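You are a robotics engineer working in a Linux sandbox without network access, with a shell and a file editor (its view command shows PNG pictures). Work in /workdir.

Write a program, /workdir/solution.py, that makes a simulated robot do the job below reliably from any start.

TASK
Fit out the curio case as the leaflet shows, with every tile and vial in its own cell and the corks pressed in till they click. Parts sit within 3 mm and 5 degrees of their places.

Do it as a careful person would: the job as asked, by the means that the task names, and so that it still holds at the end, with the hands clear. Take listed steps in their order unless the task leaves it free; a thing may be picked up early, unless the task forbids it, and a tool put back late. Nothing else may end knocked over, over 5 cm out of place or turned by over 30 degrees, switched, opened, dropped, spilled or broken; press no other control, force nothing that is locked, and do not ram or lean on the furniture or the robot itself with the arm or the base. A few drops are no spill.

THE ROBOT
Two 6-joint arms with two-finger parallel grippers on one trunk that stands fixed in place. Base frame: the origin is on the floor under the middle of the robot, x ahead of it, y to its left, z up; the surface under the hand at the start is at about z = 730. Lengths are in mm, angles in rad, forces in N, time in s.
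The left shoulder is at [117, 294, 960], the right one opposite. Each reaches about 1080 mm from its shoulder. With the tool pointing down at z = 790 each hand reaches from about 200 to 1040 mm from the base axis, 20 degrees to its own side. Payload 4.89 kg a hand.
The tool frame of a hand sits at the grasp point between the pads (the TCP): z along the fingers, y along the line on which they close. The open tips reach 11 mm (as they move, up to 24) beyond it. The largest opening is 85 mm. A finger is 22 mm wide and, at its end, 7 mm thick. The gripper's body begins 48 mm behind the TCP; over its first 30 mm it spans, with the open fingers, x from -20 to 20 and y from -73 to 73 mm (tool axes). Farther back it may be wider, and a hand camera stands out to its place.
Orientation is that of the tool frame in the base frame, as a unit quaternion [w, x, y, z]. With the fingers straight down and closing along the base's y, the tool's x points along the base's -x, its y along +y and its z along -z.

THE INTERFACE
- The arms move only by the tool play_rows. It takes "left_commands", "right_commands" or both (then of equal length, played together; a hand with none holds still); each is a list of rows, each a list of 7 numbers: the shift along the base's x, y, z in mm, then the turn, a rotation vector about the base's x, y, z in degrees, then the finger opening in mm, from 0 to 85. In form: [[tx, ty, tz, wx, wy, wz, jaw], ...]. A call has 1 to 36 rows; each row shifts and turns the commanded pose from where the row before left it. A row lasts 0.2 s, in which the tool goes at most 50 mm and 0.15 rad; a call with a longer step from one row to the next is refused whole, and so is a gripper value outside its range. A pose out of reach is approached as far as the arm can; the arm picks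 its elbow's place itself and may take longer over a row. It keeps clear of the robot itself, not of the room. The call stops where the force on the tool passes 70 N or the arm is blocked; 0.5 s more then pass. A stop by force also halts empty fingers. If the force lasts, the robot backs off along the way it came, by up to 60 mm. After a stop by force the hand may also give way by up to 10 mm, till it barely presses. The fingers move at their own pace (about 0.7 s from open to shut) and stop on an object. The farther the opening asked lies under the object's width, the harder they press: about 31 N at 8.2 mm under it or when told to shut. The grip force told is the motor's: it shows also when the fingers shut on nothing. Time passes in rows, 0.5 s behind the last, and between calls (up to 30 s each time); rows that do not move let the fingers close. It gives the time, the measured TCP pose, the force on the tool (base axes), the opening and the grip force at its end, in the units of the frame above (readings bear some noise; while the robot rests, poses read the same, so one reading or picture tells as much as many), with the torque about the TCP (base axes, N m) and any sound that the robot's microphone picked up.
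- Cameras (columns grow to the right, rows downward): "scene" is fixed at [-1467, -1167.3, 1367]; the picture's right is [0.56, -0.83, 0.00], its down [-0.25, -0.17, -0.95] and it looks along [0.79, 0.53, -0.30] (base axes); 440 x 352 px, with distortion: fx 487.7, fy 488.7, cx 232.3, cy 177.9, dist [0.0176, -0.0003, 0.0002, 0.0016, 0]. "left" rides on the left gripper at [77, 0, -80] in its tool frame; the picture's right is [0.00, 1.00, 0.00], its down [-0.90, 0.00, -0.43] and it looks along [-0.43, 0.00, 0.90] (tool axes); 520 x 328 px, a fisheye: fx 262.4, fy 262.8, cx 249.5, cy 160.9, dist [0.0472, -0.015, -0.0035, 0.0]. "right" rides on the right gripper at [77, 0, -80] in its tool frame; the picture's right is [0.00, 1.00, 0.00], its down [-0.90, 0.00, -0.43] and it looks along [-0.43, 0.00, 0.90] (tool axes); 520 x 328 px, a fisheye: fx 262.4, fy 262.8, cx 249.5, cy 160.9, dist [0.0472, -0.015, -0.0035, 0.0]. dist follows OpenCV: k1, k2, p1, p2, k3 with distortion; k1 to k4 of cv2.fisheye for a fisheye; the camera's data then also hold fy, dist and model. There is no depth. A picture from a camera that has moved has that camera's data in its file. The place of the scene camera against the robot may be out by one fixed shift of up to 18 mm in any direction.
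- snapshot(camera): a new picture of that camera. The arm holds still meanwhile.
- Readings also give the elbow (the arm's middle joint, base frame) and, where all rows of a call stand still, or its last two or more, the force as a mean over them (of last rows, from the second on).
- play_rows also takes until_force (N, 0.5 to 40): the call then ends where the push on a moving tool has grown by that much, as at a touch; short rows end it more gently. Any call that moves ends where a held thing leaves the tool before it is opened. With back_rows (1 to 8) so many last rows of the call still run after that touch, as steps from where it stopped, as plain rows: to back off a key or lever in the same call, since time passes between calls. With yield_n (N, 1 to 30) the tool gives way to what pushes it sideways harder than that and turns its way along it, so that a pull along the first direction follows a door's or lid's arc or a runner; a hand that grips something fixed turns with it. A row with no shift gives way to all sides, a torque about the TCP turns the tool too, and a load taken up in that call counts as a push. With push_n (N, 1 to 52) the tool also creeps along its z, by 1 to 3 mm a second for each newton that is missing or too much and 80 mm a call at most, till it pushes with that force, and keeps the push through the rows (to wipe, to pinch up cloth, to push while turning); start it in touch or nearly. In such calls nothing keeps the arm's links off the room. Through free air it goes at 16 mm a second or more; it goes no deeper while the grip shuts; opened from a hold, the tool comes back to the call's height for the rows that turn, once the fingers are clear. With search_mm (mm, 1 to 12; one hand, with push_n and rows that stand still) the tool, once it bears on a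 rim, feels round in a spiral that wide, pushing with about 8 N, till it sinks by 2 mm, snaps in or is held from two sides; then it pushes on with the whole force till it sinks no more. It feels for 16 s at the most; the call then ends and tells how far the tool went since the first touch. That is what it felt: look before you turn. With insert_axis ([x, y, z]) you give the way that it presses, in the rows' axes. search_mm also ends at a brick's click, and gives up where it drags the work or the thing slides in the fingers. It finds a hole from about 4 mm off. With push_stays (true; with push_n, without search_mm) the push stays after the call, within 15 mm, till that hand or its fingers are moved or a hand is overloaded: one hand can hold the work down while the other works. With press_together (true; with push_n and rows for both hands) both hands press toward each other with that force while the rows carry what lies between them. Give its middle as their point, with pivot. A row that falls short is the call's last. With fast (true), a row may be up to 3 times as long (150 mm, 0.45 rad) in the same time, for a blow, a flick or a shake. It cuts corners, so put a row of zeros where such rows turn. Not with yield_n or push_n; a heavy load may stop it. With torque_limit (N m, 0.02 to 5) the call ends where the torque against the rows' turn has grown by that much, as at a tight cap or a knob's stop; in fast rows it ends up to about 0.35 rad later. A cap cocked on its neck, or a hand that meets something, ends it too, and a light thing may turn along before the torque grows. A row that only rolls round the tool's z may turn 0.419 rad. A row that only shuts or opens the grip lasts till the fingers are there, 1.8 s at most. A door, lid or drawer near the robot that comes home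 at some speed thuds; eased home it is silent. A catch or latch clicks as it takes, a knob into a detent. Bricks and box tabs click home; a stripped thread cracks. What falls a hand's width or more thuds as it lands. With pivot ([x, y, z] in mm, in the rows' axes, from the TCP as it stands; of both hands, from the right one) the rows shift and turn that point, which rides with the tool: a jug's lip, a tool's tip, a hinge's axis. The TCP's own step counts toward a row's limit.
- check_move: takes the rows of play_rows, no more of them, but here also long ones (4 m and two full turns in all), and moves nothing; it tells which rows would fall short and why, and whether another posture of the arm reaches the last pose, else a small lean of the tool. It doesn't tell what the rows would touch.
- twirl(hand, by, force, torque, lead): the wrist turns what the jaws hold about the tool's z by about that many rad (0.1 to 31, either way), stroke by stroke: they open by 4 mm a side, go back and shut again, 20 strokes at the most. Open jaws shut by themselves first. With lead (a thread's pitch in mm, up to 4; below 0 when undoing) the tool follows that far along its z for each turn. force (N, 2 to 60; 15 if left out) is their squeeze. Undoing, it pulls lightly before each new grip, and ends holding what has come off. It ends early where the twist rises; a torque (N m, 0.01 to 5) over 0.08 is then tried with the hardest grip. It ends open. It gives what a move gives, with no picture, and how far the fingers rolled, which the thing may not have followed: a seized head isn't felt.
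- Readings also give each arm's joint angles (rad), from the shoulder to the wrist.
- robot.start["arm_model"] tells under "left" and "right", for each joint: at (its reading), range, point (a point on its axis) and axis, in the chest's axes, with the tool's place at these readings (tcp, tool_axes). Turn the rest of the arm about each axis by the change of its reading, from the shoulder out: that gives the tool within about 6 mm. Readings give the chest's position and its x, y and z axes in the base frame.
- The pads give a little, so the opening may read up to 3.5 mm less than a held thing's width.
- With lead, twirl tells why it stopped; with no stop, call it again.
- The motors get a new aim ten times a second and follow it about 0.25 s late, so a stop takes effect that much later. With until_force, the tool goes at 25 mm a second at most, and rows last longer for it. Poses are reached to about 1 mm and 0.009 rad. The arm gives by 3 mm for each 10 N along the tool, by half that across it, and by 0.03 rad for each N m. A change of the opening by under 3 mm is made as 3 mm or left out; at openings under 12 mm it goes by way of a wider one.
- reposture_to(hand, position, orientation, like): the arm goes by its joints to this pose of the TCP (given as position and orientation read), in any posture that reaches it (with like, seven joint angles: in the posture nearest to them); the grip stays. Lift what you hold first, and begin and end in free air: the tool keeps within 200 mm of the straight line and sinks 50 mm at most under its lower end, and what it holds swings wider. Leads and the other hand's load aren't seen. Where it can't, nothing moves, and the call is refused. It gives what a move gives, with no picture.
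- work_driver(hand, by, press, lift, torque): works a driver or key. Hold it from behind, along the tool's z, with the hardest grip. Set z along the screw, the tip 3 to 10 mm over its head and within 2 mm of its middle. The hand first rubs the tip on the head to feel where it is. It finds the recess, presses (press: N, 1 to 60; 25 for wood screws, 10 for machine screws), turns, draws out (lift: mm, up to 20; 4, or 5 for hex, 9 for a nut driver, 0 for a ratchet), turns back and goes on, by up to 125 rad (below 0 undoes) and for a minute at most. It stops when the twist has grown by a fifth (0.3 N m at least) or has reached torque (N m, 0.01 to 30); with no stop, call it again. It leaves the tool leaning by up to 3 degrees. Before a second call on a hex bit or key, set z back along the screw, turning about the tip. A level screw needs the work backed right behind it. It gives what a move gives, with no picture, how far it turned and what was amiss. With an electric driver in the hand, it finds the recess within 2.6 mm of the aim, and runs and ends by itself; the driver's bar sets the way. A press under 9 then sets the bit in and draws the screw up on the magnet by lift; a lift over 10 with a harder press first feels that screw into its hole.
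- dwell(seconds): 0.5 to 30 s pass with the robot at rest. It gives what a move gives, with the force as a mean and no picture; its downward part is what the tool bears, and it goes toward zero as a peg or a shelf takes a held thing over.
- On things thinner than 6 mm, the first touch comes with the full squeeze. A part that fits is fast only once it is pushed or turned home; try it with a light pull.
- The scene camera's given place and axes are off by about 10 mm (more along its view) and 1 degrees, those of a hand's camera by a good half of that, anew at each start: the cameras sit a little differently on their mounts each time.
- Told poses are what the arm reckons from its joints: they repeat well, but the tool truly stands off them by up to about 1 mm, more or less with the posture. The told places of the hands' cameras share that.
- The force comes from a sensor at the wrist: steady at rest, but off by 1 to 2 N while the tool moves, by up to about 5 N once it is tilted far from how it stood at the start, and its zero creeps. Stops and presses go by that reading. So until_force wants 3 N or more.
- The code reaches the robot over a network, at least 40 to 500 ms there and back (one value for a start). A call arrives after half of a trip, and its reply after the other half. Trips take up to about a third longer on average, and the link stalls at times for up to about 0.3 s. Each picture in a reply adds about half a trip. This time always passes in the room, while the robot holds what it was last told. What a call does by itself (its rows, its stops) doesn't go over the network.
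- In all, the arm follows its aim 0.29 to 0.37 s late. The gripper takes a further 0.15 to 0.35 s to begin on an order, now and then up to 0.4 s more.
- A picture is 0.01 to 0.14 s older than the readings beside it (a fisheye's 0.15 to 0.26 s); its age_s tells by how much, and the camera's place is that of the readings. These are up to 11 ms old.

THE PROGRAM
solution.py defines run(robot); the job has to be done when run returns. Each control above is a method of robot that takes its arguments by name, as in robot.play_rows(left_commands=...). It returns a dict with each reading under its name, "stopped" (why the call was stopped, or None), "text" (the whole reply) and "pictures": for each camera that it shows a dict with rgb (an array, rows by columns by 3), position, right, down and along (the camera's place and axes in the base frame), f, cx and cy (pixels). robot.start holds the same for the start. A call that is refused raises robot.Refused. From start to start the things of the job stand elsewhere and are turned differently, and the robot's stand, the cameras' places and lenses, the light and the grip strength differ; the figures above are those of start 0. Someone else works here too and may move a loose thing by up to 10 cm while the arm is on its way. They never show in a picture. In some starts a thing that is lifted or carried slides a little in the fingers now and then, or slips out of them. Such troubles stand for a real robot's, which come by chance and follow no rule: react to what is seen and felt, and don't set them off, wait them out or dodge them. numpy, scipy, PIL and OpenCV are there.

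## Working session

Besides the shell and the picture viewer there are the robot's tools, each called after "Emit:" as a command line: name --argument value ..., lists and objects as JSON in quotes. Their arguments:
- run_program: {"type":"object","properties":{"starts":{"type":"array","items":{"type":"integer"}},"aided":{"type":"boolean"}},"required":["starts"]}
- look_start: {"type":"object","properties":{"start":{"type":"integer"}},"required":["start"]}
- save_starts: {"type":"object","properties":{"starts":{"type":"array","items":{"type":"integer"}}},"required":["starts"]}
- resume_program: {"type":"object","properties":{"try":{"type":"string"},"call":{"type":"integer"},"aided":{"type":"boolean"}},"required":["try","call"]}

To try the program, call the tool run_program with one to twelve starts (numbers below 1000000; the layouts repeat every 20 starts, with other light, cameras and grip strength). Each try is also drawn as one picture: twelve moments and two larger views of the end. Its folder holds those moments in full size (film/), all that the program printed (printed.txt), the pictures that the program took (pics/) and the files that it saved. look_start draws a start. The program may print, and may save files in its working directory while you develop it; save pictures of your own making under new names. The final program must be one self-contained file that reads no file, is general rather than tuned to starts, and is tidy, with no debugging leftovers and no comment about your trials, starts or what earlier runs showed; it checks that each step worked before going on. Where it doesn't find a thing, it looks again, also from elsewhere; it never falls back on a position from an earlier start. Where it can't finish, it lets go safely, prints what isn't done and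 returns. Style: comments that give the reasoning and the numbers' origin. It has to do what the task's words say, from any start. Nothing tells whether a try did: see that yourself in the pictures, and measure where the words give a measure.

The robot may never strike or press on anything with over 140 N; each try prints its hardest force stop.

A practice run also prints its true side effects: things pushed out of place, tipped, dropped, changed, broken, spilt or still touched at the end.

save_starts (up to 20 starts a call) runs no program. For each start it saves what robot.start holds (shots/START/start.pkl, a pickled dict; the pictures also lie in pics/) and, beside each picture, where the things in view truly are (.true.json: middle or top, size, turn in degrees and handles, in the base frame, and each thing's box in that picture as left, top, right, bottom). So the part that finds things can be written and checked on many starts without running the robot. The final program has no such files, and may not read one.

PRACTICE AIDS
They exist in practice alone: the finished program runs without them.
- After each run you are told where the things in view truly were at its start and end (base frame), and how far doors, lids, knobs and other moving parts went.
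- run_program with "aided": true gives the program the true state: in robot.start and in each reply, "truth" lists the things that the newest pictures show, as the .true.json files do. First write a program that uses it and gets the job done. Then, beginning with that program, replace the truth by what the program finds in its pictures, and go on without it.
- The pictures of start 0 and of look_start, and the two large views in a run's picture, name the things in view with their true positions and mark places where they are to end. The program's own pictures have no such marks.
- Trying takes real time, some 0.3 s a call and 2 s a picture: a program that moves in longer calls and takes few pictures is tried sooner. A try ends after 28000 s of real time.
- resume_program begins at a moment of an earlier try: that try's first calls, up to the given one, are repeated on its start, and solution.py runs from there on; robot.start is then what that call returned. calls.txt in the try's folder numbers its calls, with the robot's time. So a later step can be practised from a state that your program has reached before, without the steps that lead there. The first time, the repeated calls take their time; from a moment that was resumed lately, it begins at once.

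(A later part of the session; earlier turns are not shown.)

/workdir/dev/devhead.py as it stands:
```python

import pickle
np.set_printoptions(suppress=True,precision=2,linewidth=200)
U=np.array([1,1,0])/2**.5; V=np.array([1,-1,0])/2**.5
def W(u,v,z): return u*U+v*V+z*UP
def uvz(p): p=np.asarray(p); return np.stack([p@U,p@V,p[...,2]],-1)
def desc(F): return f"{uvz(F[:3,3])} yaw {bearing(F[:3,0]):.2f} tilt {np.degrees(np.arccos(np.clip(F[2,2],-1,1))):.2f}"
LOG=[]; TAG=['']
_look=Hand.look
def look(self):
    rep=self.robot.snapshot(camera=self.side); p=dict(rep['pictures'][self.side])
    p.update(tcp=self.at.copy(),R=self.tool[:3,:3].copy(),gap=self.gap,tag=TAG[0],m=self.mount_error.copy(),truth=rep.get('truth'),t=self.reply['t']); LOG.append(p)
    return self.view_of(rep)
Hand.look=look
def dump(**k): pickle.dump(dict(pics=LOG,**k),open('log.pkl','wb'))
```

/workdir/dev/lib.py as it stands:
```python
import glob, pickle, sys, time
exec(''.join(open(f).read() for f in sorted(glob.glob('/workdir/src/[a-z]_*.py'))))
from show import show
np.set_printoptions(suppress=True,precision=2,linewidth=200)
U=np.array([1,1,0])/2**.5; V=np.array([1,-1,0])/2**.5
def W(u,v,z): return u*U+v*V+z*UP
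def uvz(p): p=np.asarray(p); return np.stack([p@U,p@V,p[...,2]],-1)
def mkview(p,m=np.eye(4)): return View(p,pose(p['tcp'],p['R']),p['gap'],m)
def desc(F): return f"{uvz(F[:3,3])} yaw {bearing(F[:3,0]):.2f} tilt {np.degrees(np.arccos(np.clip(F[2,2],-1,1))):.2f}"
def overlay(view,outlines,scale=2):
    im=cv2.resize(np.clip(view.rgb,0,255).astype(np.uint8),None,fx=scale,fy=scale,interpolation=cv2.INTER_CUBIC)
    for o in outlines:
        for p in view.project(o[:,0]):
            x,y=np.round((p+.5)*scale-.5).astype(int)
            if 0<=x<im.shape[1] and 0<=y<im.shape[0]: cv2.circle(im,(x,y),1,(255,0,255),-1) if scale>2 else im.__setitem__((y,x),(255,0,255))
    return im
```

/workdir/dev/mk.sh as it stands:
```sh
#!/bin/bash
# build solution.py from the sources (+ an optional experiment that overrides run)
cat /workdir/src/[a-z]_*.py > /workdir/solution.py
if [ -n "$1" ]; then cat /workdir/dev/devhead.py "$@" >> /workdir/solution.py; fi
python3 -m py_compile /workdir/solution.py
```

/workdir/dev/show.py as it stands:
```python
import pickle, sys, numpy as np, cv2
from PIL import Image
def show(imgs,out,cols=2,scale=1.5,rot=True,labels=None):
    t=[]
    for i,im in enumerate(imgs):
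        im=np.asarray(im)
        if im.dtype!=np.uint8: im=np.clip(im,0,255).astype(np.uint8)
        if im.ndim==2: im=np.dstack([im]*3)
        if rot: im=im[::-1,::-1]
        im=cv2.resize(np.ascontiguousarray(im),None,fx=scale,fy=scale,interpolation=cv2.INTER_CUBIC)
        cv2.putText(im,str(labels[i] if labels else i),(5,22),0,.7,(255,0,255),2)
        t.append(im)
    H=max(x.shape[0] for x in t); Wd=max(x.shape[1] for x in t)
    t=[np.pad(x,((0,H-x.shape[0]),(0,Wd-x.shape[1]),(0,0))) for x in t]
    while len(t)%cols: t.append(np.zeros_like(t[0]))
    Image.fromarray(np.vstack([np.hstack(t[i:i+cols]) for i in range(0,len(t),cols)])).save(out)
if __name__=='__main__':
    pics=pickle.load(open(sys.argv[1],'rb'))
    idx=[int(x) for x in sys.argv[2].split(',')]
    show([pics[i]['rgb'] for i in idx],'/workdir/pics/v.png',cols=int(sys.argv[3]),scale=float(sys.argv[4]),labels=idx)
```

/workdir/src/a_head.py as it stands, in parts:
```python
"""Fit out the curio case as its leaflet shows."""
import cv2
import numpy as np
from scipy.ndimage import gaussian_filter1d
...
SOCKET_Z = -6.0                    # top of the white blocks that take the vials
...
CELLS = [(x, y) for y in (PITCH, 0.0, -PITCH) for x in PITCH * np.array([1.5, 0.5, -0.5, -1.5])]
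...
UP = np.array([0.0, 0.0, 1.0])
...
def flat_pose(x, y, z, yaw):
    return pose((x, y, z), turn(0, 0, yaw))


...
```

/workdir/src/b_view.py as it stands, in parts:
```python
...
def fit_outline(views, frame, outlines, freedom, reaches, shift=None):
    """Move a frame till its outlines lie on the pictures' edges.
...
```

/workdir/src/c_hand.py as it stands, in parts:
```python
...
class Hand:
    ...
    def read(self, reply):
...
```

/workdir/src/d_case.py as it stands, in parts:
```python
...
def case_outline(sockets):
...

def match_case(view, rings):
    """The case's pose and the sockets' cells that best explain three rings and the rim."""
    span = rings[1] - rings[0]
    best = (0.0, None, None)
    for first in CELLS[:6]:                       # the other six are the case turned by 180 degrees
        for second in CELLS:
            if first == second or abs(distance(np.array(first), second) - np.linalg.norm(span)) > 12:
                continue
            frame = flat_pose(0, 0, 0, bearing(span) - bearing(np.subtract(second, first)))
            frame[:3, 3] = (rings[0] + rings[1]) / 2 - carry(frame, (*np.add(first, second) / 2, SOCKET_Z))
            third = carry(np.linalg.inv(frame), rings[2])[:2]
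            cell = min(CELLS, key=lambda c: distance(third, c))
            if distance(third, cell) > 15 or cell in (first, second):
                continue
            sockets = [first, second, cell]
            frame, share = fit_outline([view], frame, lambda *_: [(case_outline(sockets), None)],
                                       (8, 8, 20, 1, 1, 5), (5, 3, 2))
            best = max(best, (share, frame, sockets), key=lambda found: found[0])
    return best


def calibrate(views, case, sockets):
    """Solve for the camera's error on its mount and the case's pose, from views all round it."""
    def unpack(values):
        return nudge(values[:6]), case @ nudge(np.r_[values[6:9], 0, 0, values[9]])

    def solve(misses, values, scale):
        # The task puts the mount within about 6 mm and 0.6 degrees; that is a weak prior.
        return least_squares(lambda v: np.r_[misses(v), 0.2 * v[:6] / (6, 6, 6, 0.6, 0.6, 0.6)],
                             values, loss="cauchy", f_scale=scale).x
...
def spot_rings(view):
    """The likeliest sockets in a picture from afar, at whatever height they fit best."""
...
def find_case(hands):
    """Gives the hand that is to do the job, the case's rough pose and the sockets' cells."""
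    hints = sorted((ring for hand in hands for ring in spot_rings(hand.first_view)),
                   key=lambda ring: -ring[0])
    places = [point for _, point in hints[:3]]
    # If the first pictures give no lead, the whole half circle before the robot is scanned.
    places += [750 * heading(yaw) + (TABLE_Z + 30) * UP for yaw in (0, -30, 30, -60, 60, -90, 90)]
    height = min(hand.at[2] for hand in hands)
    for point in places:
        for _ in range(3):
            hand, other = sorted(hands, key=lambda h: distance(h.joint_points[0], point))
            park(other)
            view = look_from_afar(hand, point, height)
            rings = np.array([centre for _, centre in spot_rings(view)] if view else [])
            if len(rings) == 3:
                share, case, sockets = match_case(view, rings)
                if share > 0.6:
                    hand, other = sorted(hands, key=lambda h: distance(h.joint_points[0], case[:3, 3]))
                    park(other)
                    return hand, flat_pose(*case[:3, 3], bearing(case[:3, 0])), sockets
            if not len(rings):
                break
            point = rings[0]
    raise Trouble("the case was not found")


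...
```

View /workdir/pics/v.png

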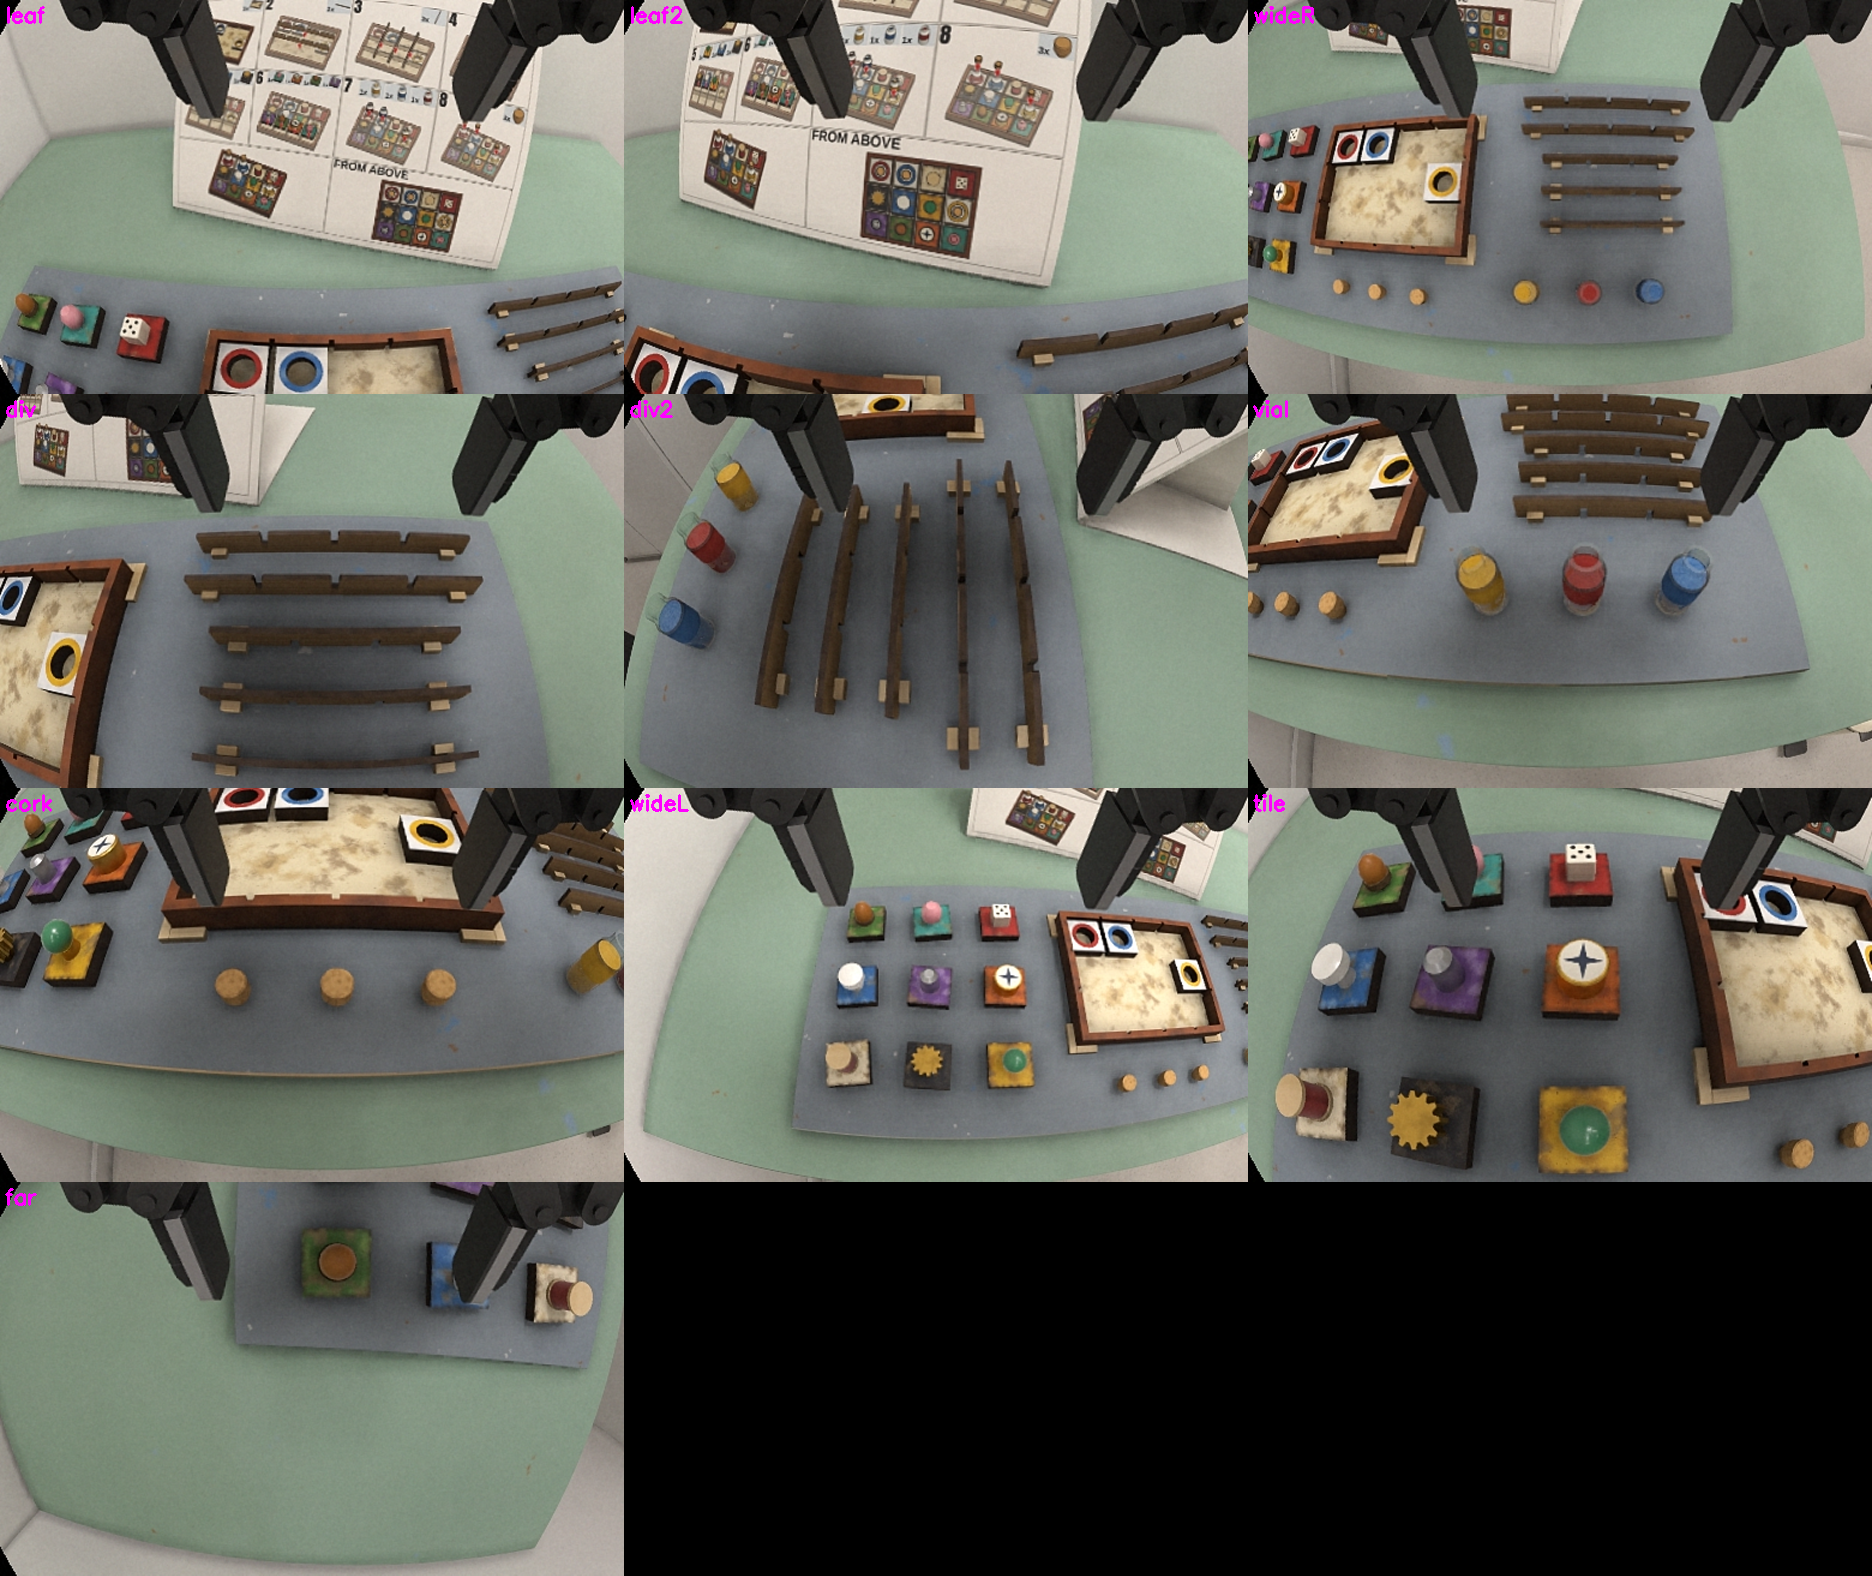

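Emit:
run_program --starts '[3,4,6,7,8,9]'

```text
start 3: the program ran to its end; ended at 88 s after 55 calls; force stops 0; side effects: none; picture: runs/010_start3/film.png
truly, at the start (base frame, mm): short divider middle [554.0, -521.0, 751.0], turned -135.0 degrees; short divider middle [580.0, -547.0, 751.0], turned -135.0 degrees; short divider middle [606.0, -573.0, 751.0], turned -135.0 degrees; long divider middle [632.0, -599.0, 751.0], turned -135.0 degrees; long divider middle [659.0, -626.0, 751.0], turned -135.0 degrees; cream reel tile middle [940.0, -56.0, 762.0], turned -128.0 degrees; red die tile middle [948.0, -290.0, 758.0], turned -133.0 degrees; black cog tile middle [884.0, -113.0, 758.0], turned -138.0 degrees; blue knob tile middle [1001.0, -116.0, 762.0], turned -130.0 degrees; yellow marble tile middle [827.0, -169.0, 762.0], turned -135.0 degrees; purple thimble tile middle [944.0, -173.0, 760.0], turned -140.0 degrees; green acorn tile middle [1061.0, -176.0, 764.0], turned -132.0 degrees; orange compass tile middle [888.0, -229.0, 757.0], turned -137.0 degrees; teal bead tile middle [1004.0, -233.0, 761.0], turned -129.0 degrees; red pigment vial middle [523.0, -452.0, 767.0], turned -135.0 degrees; blue pigment vial middle [481.0, -495.0, 767.0], turned -135.0 degrees
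truly, at the end (base frame, mm): short divider middle [554.0, -521.0, 751.0], turned -135.0 degrees; short divider middle [580.0, -547.0, 751.0], turned -135.0 degrees; short divider middle [606.0, -573.0, 751.0], turned -135.0 degrees; long divider middle [632.0, -599.0, 751.0], turned -135.0 degrees; long divider middle [659.0, -626.0, 751.0], turned -135.0 degrees; cream reel tile middle [940.0, -56.0, 762.0], turned -128.0 degrees; red die tile middle [948.0, -290.0, 758.0], turned -133.0 degrees; black cog tile middle [884.0, -113.0, 758.0], turned -138.0 degrees; blue knob tile middle [1001.0, -116.0, 762.0], turned -130.0 degrees; yellow marble tile middle [827.0, -169.0, 762.0], turned -135.0 degrees; purple thimble tile middle [944.0, -173.0, 760.0], turned -140.0 degrees; green acorn tile middle [1061.0, -176.0, 764.0], turned -132.0 degrees; orange compass tile middle [888.0, -229.0, 757.0], turned -137.0 degrees; teal bead tile middle [1004.0, -233.0, 761.0], turned -129.0 degrees; red pigment vial middle [523.0, -452.0, 767.0], turned -135.0 degrees; blue pigment vial middle [481.0, -495.0, 767.0], turned -135.0 degrees
[282.16 798.5  769.66] yaw -135.73 tilt 0.00 [(np.float64(-75.0), 50.0), (np.float64(-25.0), 50.0), (np.float64(75.0), 0.0)] 2
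[285.64 805.17 764.57] yaw -135.32 tilt 0.00 [-1.19  0.15  6.73] [-0.55 -0.02 -0.54] 7
-30 None None
-35 None None
-40 None None
-45 [-0.02  1.36  0.    0.41  2.35  1.01  2.46] [-0.02  1.45  0.    0.39  2.42  1.01  2.46]
[-0.02  1.37  0.    0.39  2.34  1.01  2.46]

start 4: the program crashed; ended at 100 s after 49 calls; force stops 0; side effects: none; picture: runs/010_start4/film.png
truly, at the start (base frame, mm): short divider middle [554.0, -521.0, 751.0], turned -135.0 degrees; short divider middle [580.0, -547.0, 751.0], turned -135.0 degrees; short divider middle [606.0, -573.0, 751.0], turned -135.0 degrees; long divider middle [632.0, -599.0, 751.0], turned -135.0 degrees; long divider middle [659.0, -626.0, 751.0], turned -135.0 degrees; cream reel tile middle [940.0, -56.0, 762.0], turned -128.0 degrees; red die tile middle [948.0, -290.0, 758.0], turned -133.0 degrees; black cog tile middle [884.0, -113.0, 758.0], turned -138.0 degrees; blue knob tile middle [1001.0, -116.0, 762.0], turned -130.0 degrees; yellow marble tile middle [827.0, -169.0, 762.0], turned -135.0 degrees; purple thimble tile middle [944.0, -173.0, 760.0], turned -140.0 degrees; green acorn tile middle [1061.0, -176.0, 764.0], turned -132.0 degrees; orange compass tile middle [888.0, -229.0, 757.0], turned -137.0 degrees; teal bead tile middle [1004.0, -233.0, 761.0], turned -129.0 degrees; red pigment vial middle [523.0, -452.0, 767.0], turned -135.0 degrees; blue pigment vial middle [481.0, -495.0, 767.0], turned -135.0 degrees
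truly, at the end (base frame, mm): short divider middle [554.0, -521.0, 751.0], turned -135.0 degrees; short divider middle [580.0, -547.0, 751.0], turned -135.0 degrees; short divider middle [606.0, -573.0, 751.0], turned -135.0 degrees; long divider middle [632.0, -599.0, 751.0], turned -135.0 degrees; long divider middle [659.0, -626.0, 751.0], turned -135.0 degrees; cream reel tile middle [940.0, -56.0, 762.0], turned -128.0 degrees; red die tile middle [948.0, -290.0, 758.0], turned -133.0 degrees; black cog tile middle [884.0, -113.0, 758.0], turned -138.0 degrees; blue knob tile middle [1001.0, -116.0, 762.0], turned -130.0 degrees; yellow marble tile middle [827.0, -169.0, 762.0], turned -135.0 degrees; purple thimble tile middle [944.0, -173.0, 760.0], turned -140.0 degrees; green acorn tile middle [1061.0, -176.0, 764.0], turned -132.0 degrees; orange compass tile middle [888.0, -229.0, 757.0], turned -137.0 degrees; teal bead tile middle [1004.0, -233.0, 761.0], turned -129.0 degrees; red pigment vial middle [523.0, -452.0, 767.0], turned -135.0 degrees; blue pigment vial middle [481.0, -495.0, 767.0], turned -135.0 degrees
Traceback (most recent call last):
  File "solution.py", line 653, in run
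    hand,case,sockets=find_case(hands); print(desc(case),sockets,len(LOG))
                      ~~~~~~~~~^^^^^^^
  File "solution.py", line 603, in find_case
    raise Trouble("the case was not found")
<run_path>.Trouble: the case was not found

start 6: the program crashed; ended at 108 s after 58 calls; force stops 0; side effects: none; picture: runs/010_start6/film.png
truly, at the start (base frame, mm): short divider middle [554.0, -521.0, 751.0], turned -135.0 degrees; short divider middle [580.0, -547.0, 751.0], turned -135.0 degrees; short divider middle [606.0, -573.0, 751.0], turned -135.0 degrees; long divider middle [632.0, -599.0, 751.0], turned -135.0 degrees; long divider middle [659.0, -626.0, 751.0], turned -135.0 degrees; cream reel tile middle [940.0, -56.0, 762.0], turned -128.0 degrees; red die tile middle [948.0, -290.0, 758.0], turned -133.0 degrees; black cog tile middle [884.0, -113.0, 758.0], turned -138.0 degrees; blue knob tile middle [1001.0, -116.0, 762.0], turned -130.0 degrees; yellow marble tile middle [827.0, -169.0, 762.0], turned -135.0 degrees; purple thimble tile middle [944.0, -173.0, 760.0], turned -140.0 degrees; green acorn tile middle [1061.0, -176.0, 764.0], turned -132.0 degrees; orange compass tile middle [888.0, -229.0, 757.0], turned -137.0 degrees; teal bead tile middle [1004.0, -233.0, 761.0], turned -129.0 degrees; red pigment vial middle [523.0, -452.0, 767.0], turned -135.0 degrees; blue pigment vial middle [481.0, -495.0, 767.0], turned -135.0 degrees
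truly, at the end (base frame, mm): short divider middle [554.0, -521.0, 751.0], turned -135.0 degrees; short divider middle [580.0, -547.0, 751.0], turned -135.0 degrees; short divider middle [606.0, -573.0, 751.0], turned -135.0 degrees; long divider middle [632.0, -599.0, 751.0], turned -135.0 degrees; long divider middle [659.0, -626.0, 751.0], turned -135.0 degrees; cream reel tile middle [940.0, -56.0, 762.0], turned -128.0 degrees; red die tile middle [948.0, -290.0, 758.0], turned -133.0 degrees; black cog tile middle [884.0, -113.0, 758.0], turned -138.0 degrees; blue knob tile middle [1001.0, -116.0, 762.0], turned -130.0 degrees; yellow marble tile middle [827.0, -169.0, 762.0], turned -135.0 degrees; purple thimble tile middle [944.0, -173.0, 760.0], turned -140.0 degrees; green acorn tile middle [1061.0, -176.0, 764.0], turned -132.0 degrees; orange compass tile middle [888.0, -229.0, 757.0], turned -137.0 degrees; teal bead tile middle [1004.0, -233.0, 761.0], turned -129.0 degrees; red pigment vial middle [523.0, -452.0, 767.0], turned -135.0 degrees; blue pigment vial middle [481.0, -495.0, 767.0], turned -135.0 degrees
Traceback (most recent call last):
  File "solution.py", line 653, in run
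    hand,case,sockets=find_case(hands); print(desc(case),sockets,len(LOG))
                      ~~~~~~~~~^^^^^^^
  File "solution.py", line 603, in find_case
    raise Trouble("the case was not found")
<run_path>.Trouble: the case was not found

start 7: the program crashed; ended at 130 s after 60 calls; force stops 0; side effects: none; picture: runs/010_start7/film.png
truly, at the start (base frame, mm): short divider middle [554.0, -521.0, 751.0], turned -135.0 degrees; short divider middle [580.0, -547.0, 751.0], turned -135.0 degrees; short divider middle [606.0, -573.0, 751.0], turned -135.0 degrees; long divider middle [632.0, -599.0, 751.0], turned -135.0 degrees; long divider middle [659.0, -626.0, 751.0], turned -135.0 degrees; cream reel tile middle [940.0, -56.0, 762.0], turned -128.0 degrees; red die tile middle [948.0, -290.0, 758.0], turned -133.0 degrees; black cog tile middle [884.0, -113.0, 758.0], turned -138.0 degrees; blue knob tile middle [1001.0, -116.0, 762.0], turned -130.0 degrees; yellow marble tile middle [827.0, -169.0, 762.0], turned -135.0 degrees; purple thimble tile middle [944.0, -173.0, 760.0], turned -140.0 degrees; green acorn tile middle [1061.0, -176.0, 764.0], turned -132.0 degrees; orange compass tile middle [888.0, -229.0, 757.0], turned -137.0 degrees; teal bead tile middle [1004.0, -233.0, 761.0], turned -129.0 degrees; red pigment vial middle [523.0, -452.0, 767.0], turned -135.0 degrees; blue pigment vial middle [481.0, -495.0, 767.0], turned -135.0 degrees
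truly, at the end (base frame, mm): short divider middle [554.0, -521.0, 751.0], turned -135.0 degrees; short divider middle [580.0, -547.0, 751.0], turned -135.0 degrees; short divider middle [606.0, -573.0, 751.0], turned -135.0 degrees; long divider middle [632.0, -599.0, 751.0], turned -135.0 degrees; long divider middle [659.0, -626.0, 751.0], turned -135.0 degrees; cream reel tile middle [940.0, -56.0, 762.0], turned -128.0 degrees; red die tile middle [948.0, -290.0, 758.0], turned -133.0 degrees; black cog tile middle [884.0, -113.0, 758.0], turned -138.0 degrees; blue knob tile middle [1001.0, -116.0, 762.0], turned -130.0 degrees; yellow marble tile middle [827.0, -169.0, 762.0], turned -135.0 degrees; purple thimble tile middle [944.0, -173.0, 760.0], turned -140.0 degrees; green acorn tile middle [1061.0, -176.0, 764.0], turned -132.0 degrees; orange compass tile middle [888.0, -229.0, 757.0], turned -137.0 degrees; teal bead tile middle [1004.0, -233.0, 761.0], turned -129.0 degrees; red pigment vial middle [523.0, -452.0, 767.0], turned -135.0 degrees; blue pigment vial middle [481.0, -495.0, 767.0], turned -135.0 degrees
Traceback (most recent call last):
  File "solution.py", line 653, in run
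    hand,case,sockets=find_case(hands); print(desc(case),sockets,len(LOG))
                      ~~~~~~~~~^^^^^^^
  File "solution.py", line 603, in find_case
    raise Trouble("the case was not found")
<run_path>.Trouble: the case was not found

start 8: the program ran to its end; ended at 129 s after 78 calls; force stops 0; side effects: none; picture: runs/010_start8/film.png
truly, at the start (base frame, mm): short divider middle [554.0, -521.0, 751.0], turned -135.0 degrees; short divider middle [580.0, -547.0, 751.0], turned -135.0 degrees; short divider middle [606.0, -573.0, 751.0], turned -135.0 degrees; long divider middle [632.0, -599.0, 751.0], turned -135.0 degrees; long divider middle [659.0, -626.0, 751.0], turned -135.0 degrees; cream reel tile middle [940.0, -56.0, 762.0], turned -128.0 degrees; red die tile middle [948.0, -290.0, 758.0], turned -133.0 degrees; black cog tile middle [884.0, -113.0, 758.0], turned -138.0 degrees; blue knob tile middle [1001.0, -116.0, 762.0], turned -130.0 degrees; yellow marble tile middle [827.0, -169.0, 762.0], turned -135.0 degrees; purple thimble tile middle [944.0, -173.0, 760.0], turned -140.0 degrees; green acorn tile middle [1061.0, -176.0, 764.0], turned -132.0 degrees; orange compass tile middle [888.0, -229.0, 757.0], turned -137.0 degrees; teal bead tile middle [1004.0, -233.0, 761.0], turned -129.0 degrees; red pigment vial middle [523.0, -452.0, 767.0], turned -135.0 degrees; blue pigment vial middle [481.0, -495.0, 767.0], turned -135.0 degrees
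truly, at the end (base frame, mm): short divider middle [554.0, -521.0, 751.0], turned -135.0 degrees; short divider middle [580.0, -547.0, 751.0], turned -135.0 degrees; short divider middle [606.0, -573.0, 751.0], turned -135.0 degrees; long divider middle [632.0, -599.0, 751.0], turned -135.0 degrees; long divider middle [659.0, -626.0, 751.0], turned -135.0 degrees; cream reel tile middle [940.0, -56.0, 762.0], turned -128.0 degrees; red die tile middle [948.0, -290.0, 758.0], turned -133.0 degrees; black cog tile middle [884.0, -113.0, 758.0], turned -138.0 degrees; blue knob tile middle [1001.0, -116.0, 762.0], turned -130.0 degrees; yellow marble tile middle [827.0, -169.0, 762.0], turned -135.0 degrees; purple thimble tile middle [944.0, -173.0, 760.0], turned -140.0 degrees; green acorn tile middle [1061.0, -176.0, 764.0], turned -132.0 degrees; orange compass tile middle [888.0, -229.0, 757.0], turned -137.0 degrees; teal bead tile middle [1004.0, -233.0, 761.0], turned -129.0 degrees; red pigment vial middle [523.0, -452.0, 767.0], turned -135.0 degrees; blue pigment vial middle [481.0, -495.0, 767.0], turned -135.0 degrees
[278.18 807.71 750.34] yaw -135.00 tilt 0.00 [(np.float64(-75.0), 50.0), (np.float64(75.0), 0.0), (np.float64(-25.0), 50.0)] 11
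[284.58 804.53 764.29] yaw -134.88 tilt 0.00 [ 5.55  3.45 -5.26] [-0.15  0.2  -0.11] 7
-30 None None
-35 None None
-40 None None
-45 [-0.02  1.36  0.    0.41  2.35  1.01  2.46] [-0.02  1.45  0.    0.38  2.42  1.01  2.46]
[-0.02  1.36  0.    0.41  2.35  1.    2.45]

start 9: the program ran to its end; ended at 98 s after 57 calls; force stops 0; side effects: none; picture: runs/010_start9/film.png
truly, at the start (base frame, mm): short divider middle [554.0, -521.0, 751.0], turned -135.0 degrees; short divider middle [580.0, -547.0, 751.0], turned -135.0 degrees; short divider middle [606.0, -573.0, 751.0], turned -135.0 degrees; long divider middle [632.0, -599.0, 751.0], turned -135.0 degrees; long divider middle [659.0, -626.0, 751.0], turned -135.0 degrees; cream reel tile middle [940.0, -56.0, 762.0], turned -128.0 degrees; red die tile middle [948.0, -290.0, 758.0], turned -133.0 degrees; black cog tile middle [884.0, -113.0, 758.0], turned -138.0 degrees; blue knob tile middle [1001.0, -116.0, 762.0], turned -130.0 degrees; yellow marble tile middle [827.0, -169.0, 762.0], turned -135.0 degrees; purple thimble tile middle [944.0, -173.0, 760.0], turned -140.0 degrees; green acorn tile middle [1061.0, -176.0, 764.0], turned -132.0 degrees; orange compass tile middle [888.0, -229.0, 757.0], turned -137.0 degrees; teal bead tile middle [1004.0, -233.0, 761.0], turned -129.0 degrees; red pigment vial middle [523.0, -452.0, 767.0], turned -135.0 degrees; blue pigment vial middle [481.0, -495.0, 767.0], turned -135.0 degrees
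truly, at the end (base frame, mm): short divider middle [554.0, -521.0, 751.0], turned -135.0 degrees; short divider middle [580.0, -547.0, 751.0], turned -135.0 degrees; short divider middle [606.0, -573.0, 751.0], turned -135.0 degrees; long divider middle [632.0, -599.0, 751.0], turned -135.0 degrees; long divider middle [659.0, -626.0, 751.0], turned -135.0 degrees; cream reel tile middle [940.0, -56.0, 762.0], turned -128.0 degrees; red die tile middle [948.0, -290.0, 758.0], turned -133.0 degrees; black cog tile middle [884.0, -113.0, 758.0], turned -138.0 degrees; blue knob tile middle [1001.0, -116.0, 762.0], turned -130.0 degrees; yellow marble tile middle [827.0, -169.0, 762.0], turned -135.0 degrees; purple thimble tile middle [944.0, -173.0, 760.0], turned -140.0 degrees; green acorn tile middle [1061.0, -176.0, 764.0], turned -132.0 degrees; orange compass tile middle [888.0, -229.0, 757.0], turned -137.0 degrees; teal bead tile middle [1004.0, -233.0, 761.0], turned -129.0 degrees; red pigment vial middle [523.0, -452.0, 767.0], turned -135.0 degrees; blue pigment vial middle [481.0, -495.0, 767.0], turned -135.0 degrees
[278.81 807.85 770.69] yaw -134.53 tilt 0.00 [(np.float64(-75.0), 50.0), (np.float64(-25.0), 50.0), (np.float64(75.0), 0.0)] 2
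[285.56 804.63 763.9 ] yaw -134.88 tilt 0.00 [ 5.15 -2.12  7.64] [-0.36  0.08  0.35] 7
-30 None None
-35 None None
-40 None None
-45 [-0.02  1.36  0.    0.41  2.35  1.01  2.46] [-0.02  1.46  0.    0.38  2.42  1.01  2.46]
[-0.02  1.36  0.    0.41  2.35  1.    2.46]
```

```bash
cd /workdir/dev; python3 -c "
from lib import *
ims=[];L=[]
for s in (4,6,7,8):
    P=pickle.load(open(f'../runs/010_start{s}/log.pkl','rb'))['pics']
    P=[p for p in P if p['tag']=='find']
    for i,p in enumerate(P):
        v=mkview(p); r=spot_rings(v)
        m=match_case(v,np.array([c for _,c in r])) if len(r)==3 else None
        if i<4: print(s,i,uvz(p['tcp']),[(round(float(a),2),uvz(c).round()) for a,c in r], m and m[0])
        if i<3: ims.append(p['rgb']);L.append(f'{s}.{i}')
show(ims,'../pics/v.png',cols=3,scale=1.1,labels=L)
"
```

```text
4 0 [ 184.55  829.15 1038.8 ] [(0.29, array([371., 859., 730.])), (0.25, array([210., 805., 730.])), (0.19, array([316., 858., 730.]))] 0.3843594009983361
4 1 [ 305.05  802.28 1039.  ] [(0.28, array([363., 861., 730.])), (0.17, array([202., 807., 730.])), (0.15, array([309., 861., 730.]))] 0.38164251207729466
4 2 [ 297.62  803.34 1039.1 ] [(0.28, array([364., 862., 730.])), (0.14, array([310., 862., 730.])), (0.14, array([204., 807., 730.]))] 0.42948717948717946
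4 3 [ 294.58  881.06 1038.7 ] [(0.32, array([362., 855., 730.])), (0.19, array([201., 799., 730.])), (0.17, array([309., 855., 730.]))] 0.23397435897435898
6 0 [ 191.77  768.06 1067.  ] [(0.17, array([374., 866., 730.])), (0.15, array([211., 811., 730.])), (0.13, array([320., 866., 730.]))] 0.1987179487179487
6 1 [ 307.38  810.13 1064.8 ] [(0.21, array([366., 861., 730.])), (0.19, array([205., 807., 730.])), (0.15, array([312., 861., 730.]))] 0.34887459807073956
6 2 [ 299.81  805.39 1064.6 ] [(0.21, array([366., 862., 730.])), (0.17, array([312., 862., 730.])), (0.16, array([204., 808., 730.]))] 0.3798076923076923
6 3 [ 293.31  801.01 1064.1 ] [(0.24, array([367., 863., 730.])), (0.17, array([206., 809., 730.])), (0.14, array([312., 862., 730.]))] 0.3173076923076923
7 0 [ 210.65  764.88 1036.2 ] [(0.23, array([374., 868., 730.])), (0.18, array([214., 815., 730.])), (0.16, array([320., 868., 730.]))] 0.32051282051282054
7 1 [306.81 811.97 993.4 ] [(0.27, array([371., 865., 730.])), (0.23, array([209., 813., 730.])), (0.17, array([316., 867., 730.]))] 0.30288461538461536
7 2 [304.48 810.06 993.7 ] [(0.31, array([371., 866., 730.])), (0.21, array([207., 813., 730.])), (0.16, array([318., 866., 730.]))] 0.28846153846153844
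7 3 [ 171.97  773.01 1067.  ] [(0.17, array([376., 868., 730.])), (0.17, array([216., 813., 730.])), (0.15, array([322., 868., 730.]))] 0.30066445182724255
8 0 [ 199.19  781.57 1036.5 ] [(0.32, array([363., 864., 730.])), (0.21, array([309., 864., 730.])), (0.21, array([205., 810., 730.]))] 0.41025641025641024
8 1 [ 297.97  807.8  1019.8 ] [(0.3, array([361., 865., 730.])), (0.22, array([201., 813., 730.])), (0.21, array([307., 865., 730.]))] 0.4654895666131621
8 2 [ 295.57  809.5  1019.8 ] [(0.31, array([361., 866., 730.])), (0.23, array([202., 812., 730.])), (0.2, array([308., 864., 730.]))] 0.4718196457326892
8 3 [ 344.64  828.87 1037.  ] [(0.3, array([355., 862., 730.])), (0.18, array([196., 808., 730.])), (0.17, array([302., 860., 730.]))] 0.5144230769230769
```

View /workdir/pics/v.png

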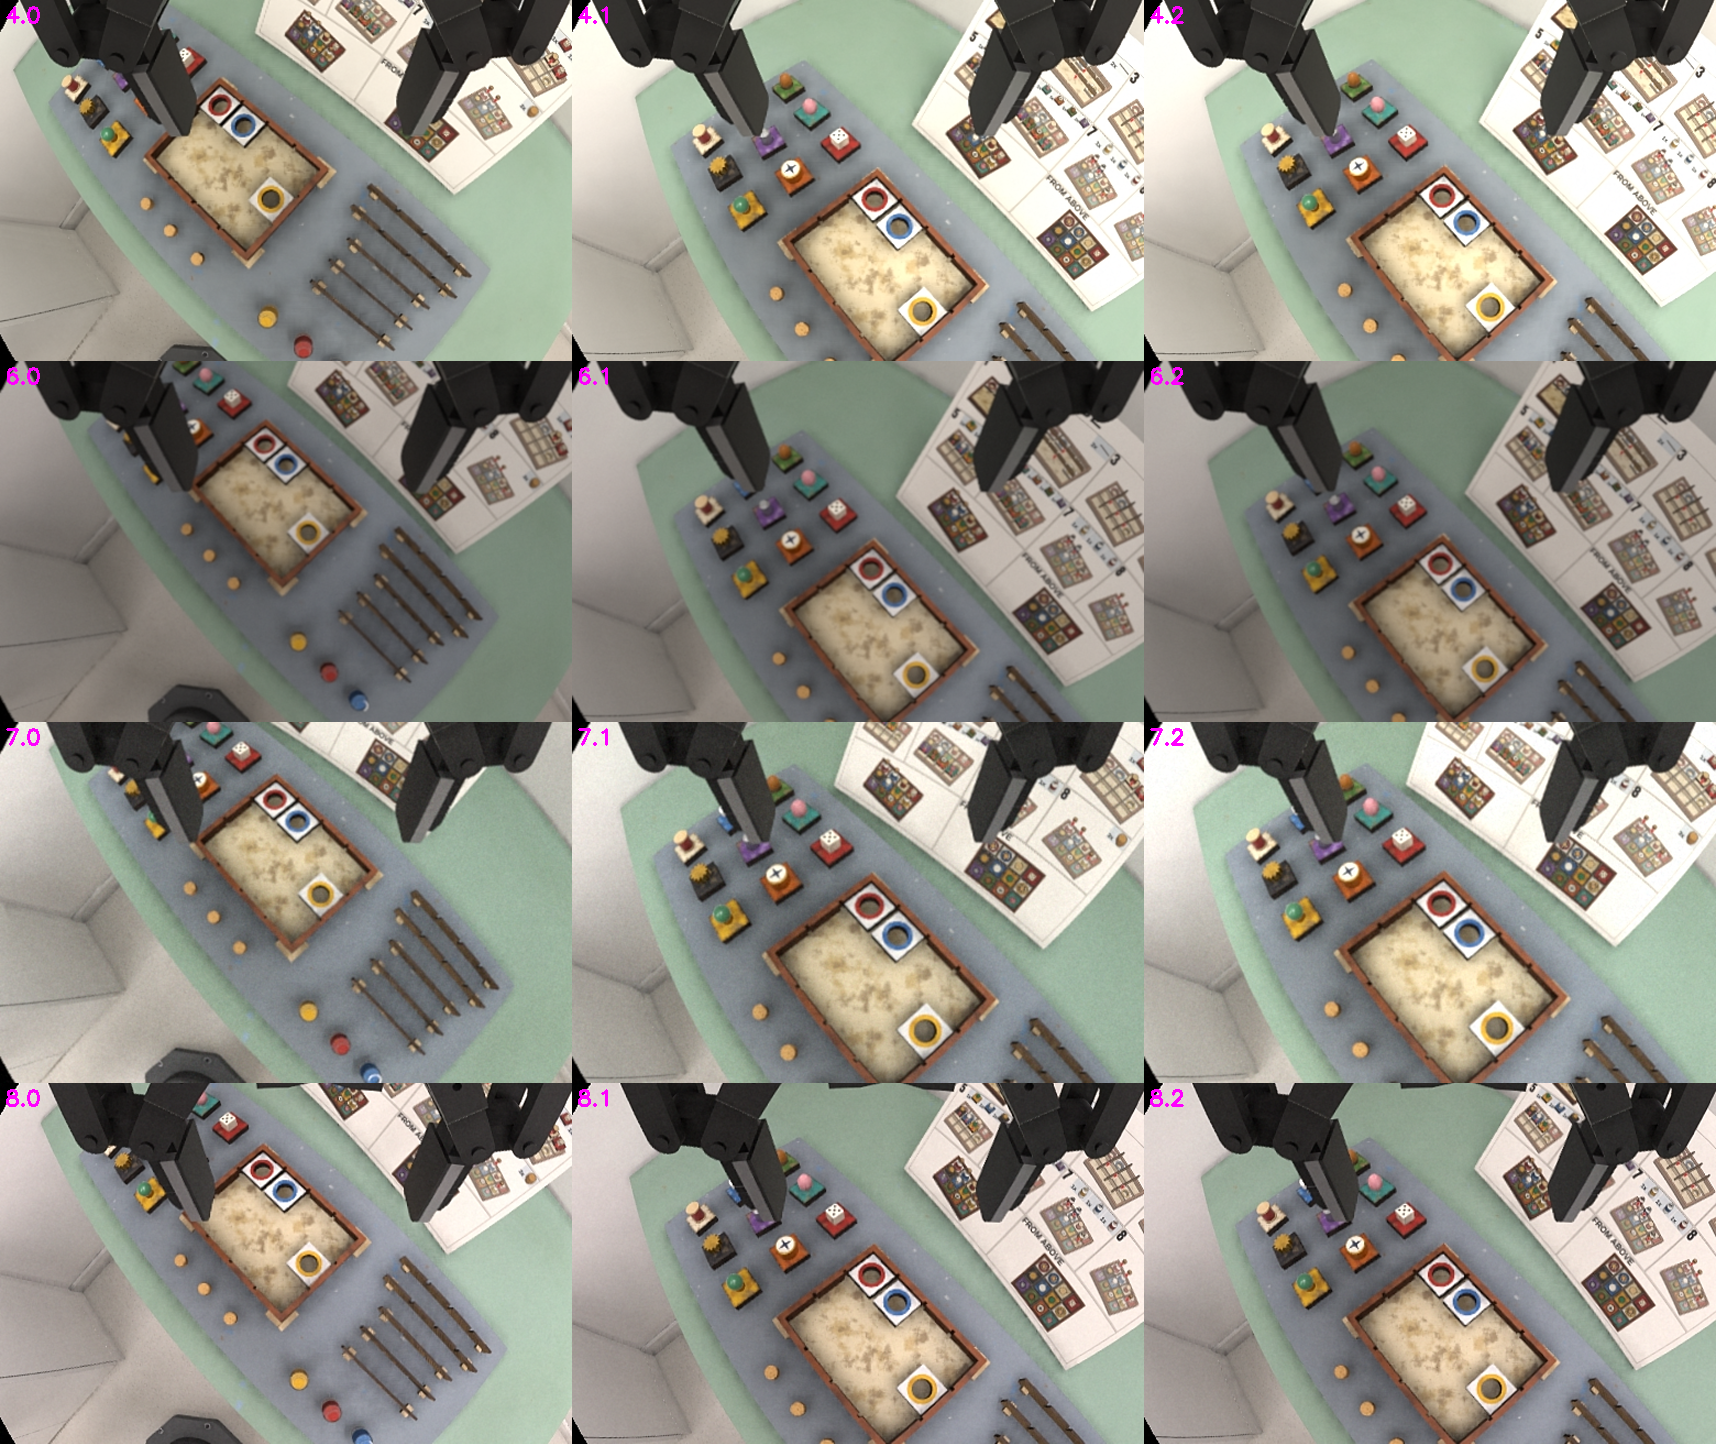

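```bash
cd /workdir/dev; python3 - <<'E'
s=open('../src/d_case.py').read()
a=s.index('def match_case'); b=s.index('def calibrate')
s=s[:a]+'''def match_case(view, rings):
    """The case's pose and the sockets' cells that best explain three rings and the rim."""
    seen = rings[:, :2] @ (1, 1j)
    best = (0.0, None, None)
    for sockets in permutations(CELLS, 3):
        # Cells 6 to 11 would give the same case turned by 180 degrees.
        if sockets[0] not in CELLS[:6]:
            continue
        # As complex numbers, a turn and a scale are one factor. The scale tells how far along
        # their rays the rings really lie.
        cells = np.array(sockets) @ (1, 1j)
        factor, offset = np.polyfit(cells, seen, 1)
        if abs(abs(factor) - 1) > 0.2 or np.abs(factor * cells + offset - seen).max() > 6:
            continue
        middle = view.eye + (np.array([offset.real, offset.imag, rings[0, 2]]) - view.eye) / abs(factor)
        frame = flat_pose(*(middle - SOCKET_Z * UP), np.angle(factor, deg=True))
        frame, share = fit_outline([view], frame, lambda *_: [(case_outline(sockets), None)],
                                   (8, 8, 20, 1, 1, 5), (5, 3, 2))
        best = max(best, (share, frame, sockets), key=lambda found: found[0])
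    return best


'''+s[b:]
open('../src/d_case.py','w').write(s)
s=open('../src/a_head.py').read()
s=s.replace('import cv2\n','from itertools import permutations\n\nimport cv2\n',1)
open('../src/a_head.py','w').write(s)
E
python3 -c "
from lib import *
for f in sorted(glob.glob('../runs/0[01]*/log.pkl')):
    P=pickle.load(open(f,'rb'))['pics']
    P=[p for p in P if p['tag']=='find']
    out=[]
    for i,p in enumerate(P[:5]):
        v=mkview(p); r=spot_rings(v); t=time.time()
        m=match_case(v,np.array([c for _,c in r])) if len(r)==3 else None
        out.append(m and m[1] is not None and (round(float(m[0]),2),uvz(m[1][:3,3]).round().tolist(),round(time.time()-t,1)))
    print(f[8:-8],out)
"
```

```text
009_start1 [(0.93, [284.0, 812.0, 773.0], 0.1)]
009_start2 [(0.8, [282.0, 814.0, 752.0], 0.1)]
010_start3 [(0.83, [283.0, 802.0, 769.0], 0.1), (0.9, [282.0, 799.0, 770.0], 0.1)]
010_start4 [(0.92, [281.0, 804.0, 765.0], 0.1), (0.92, [280.0, 804.0, 764.0], 0.1), (0.92, [280.0, 804.0, 764.0], 0.1), (0.92, [280.0, 803.0, 765.0], 0.1), (0.91, [280.0, 803.0, 764.0], 0.1)]
010_start6 [(0.72, [283.0, 805.0, 766.0], 0.1), (0.73, [283.0, 804.0, 764.0], 0.1), (0.77, [282.0, 804.0, 764.0], 0.1), (0.75, [283.0, 805.0, 765.0], 0.1), (0.76, [283.0, 805.0, 765.0], 0.1)]
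010_start7 [(0.81, [286.0, 809.0, 763.0], 0.1), (0.92, [286.0, 808.0, 764.0], 0.1), (0.9, [286.0, 808.0, 764.0], 0.1), (0.74, [286.0, 809.0, 761.0], 0.1), (0.92, [286.0, 809.0, 764.0], 0.1)]
010_start8 [(0.85, [277.0, 807.0, 757.0], 0.1), (0.93, [278.0, 809.0, 757.0], 0.1), (0.92, [279.0, 809.0, 757.0], 0.1), (0.97, [277.0, 808.0, 759.0], 0.1), (0.93, [279.0, 809.0, 757.0], 0.1)]
010_start9 [(0.78, [280.0, 807.0, 771.0], 0.1), (0.92, [279.0, 808.0, 771.0], 0.2)]
```

```bash
cd /workdir; sed -i 's/if share > 0.6:/if share > 0.5:/' src/d_case.py; dev/mk.sh dev/x1.py
```

```text
(no output)
```

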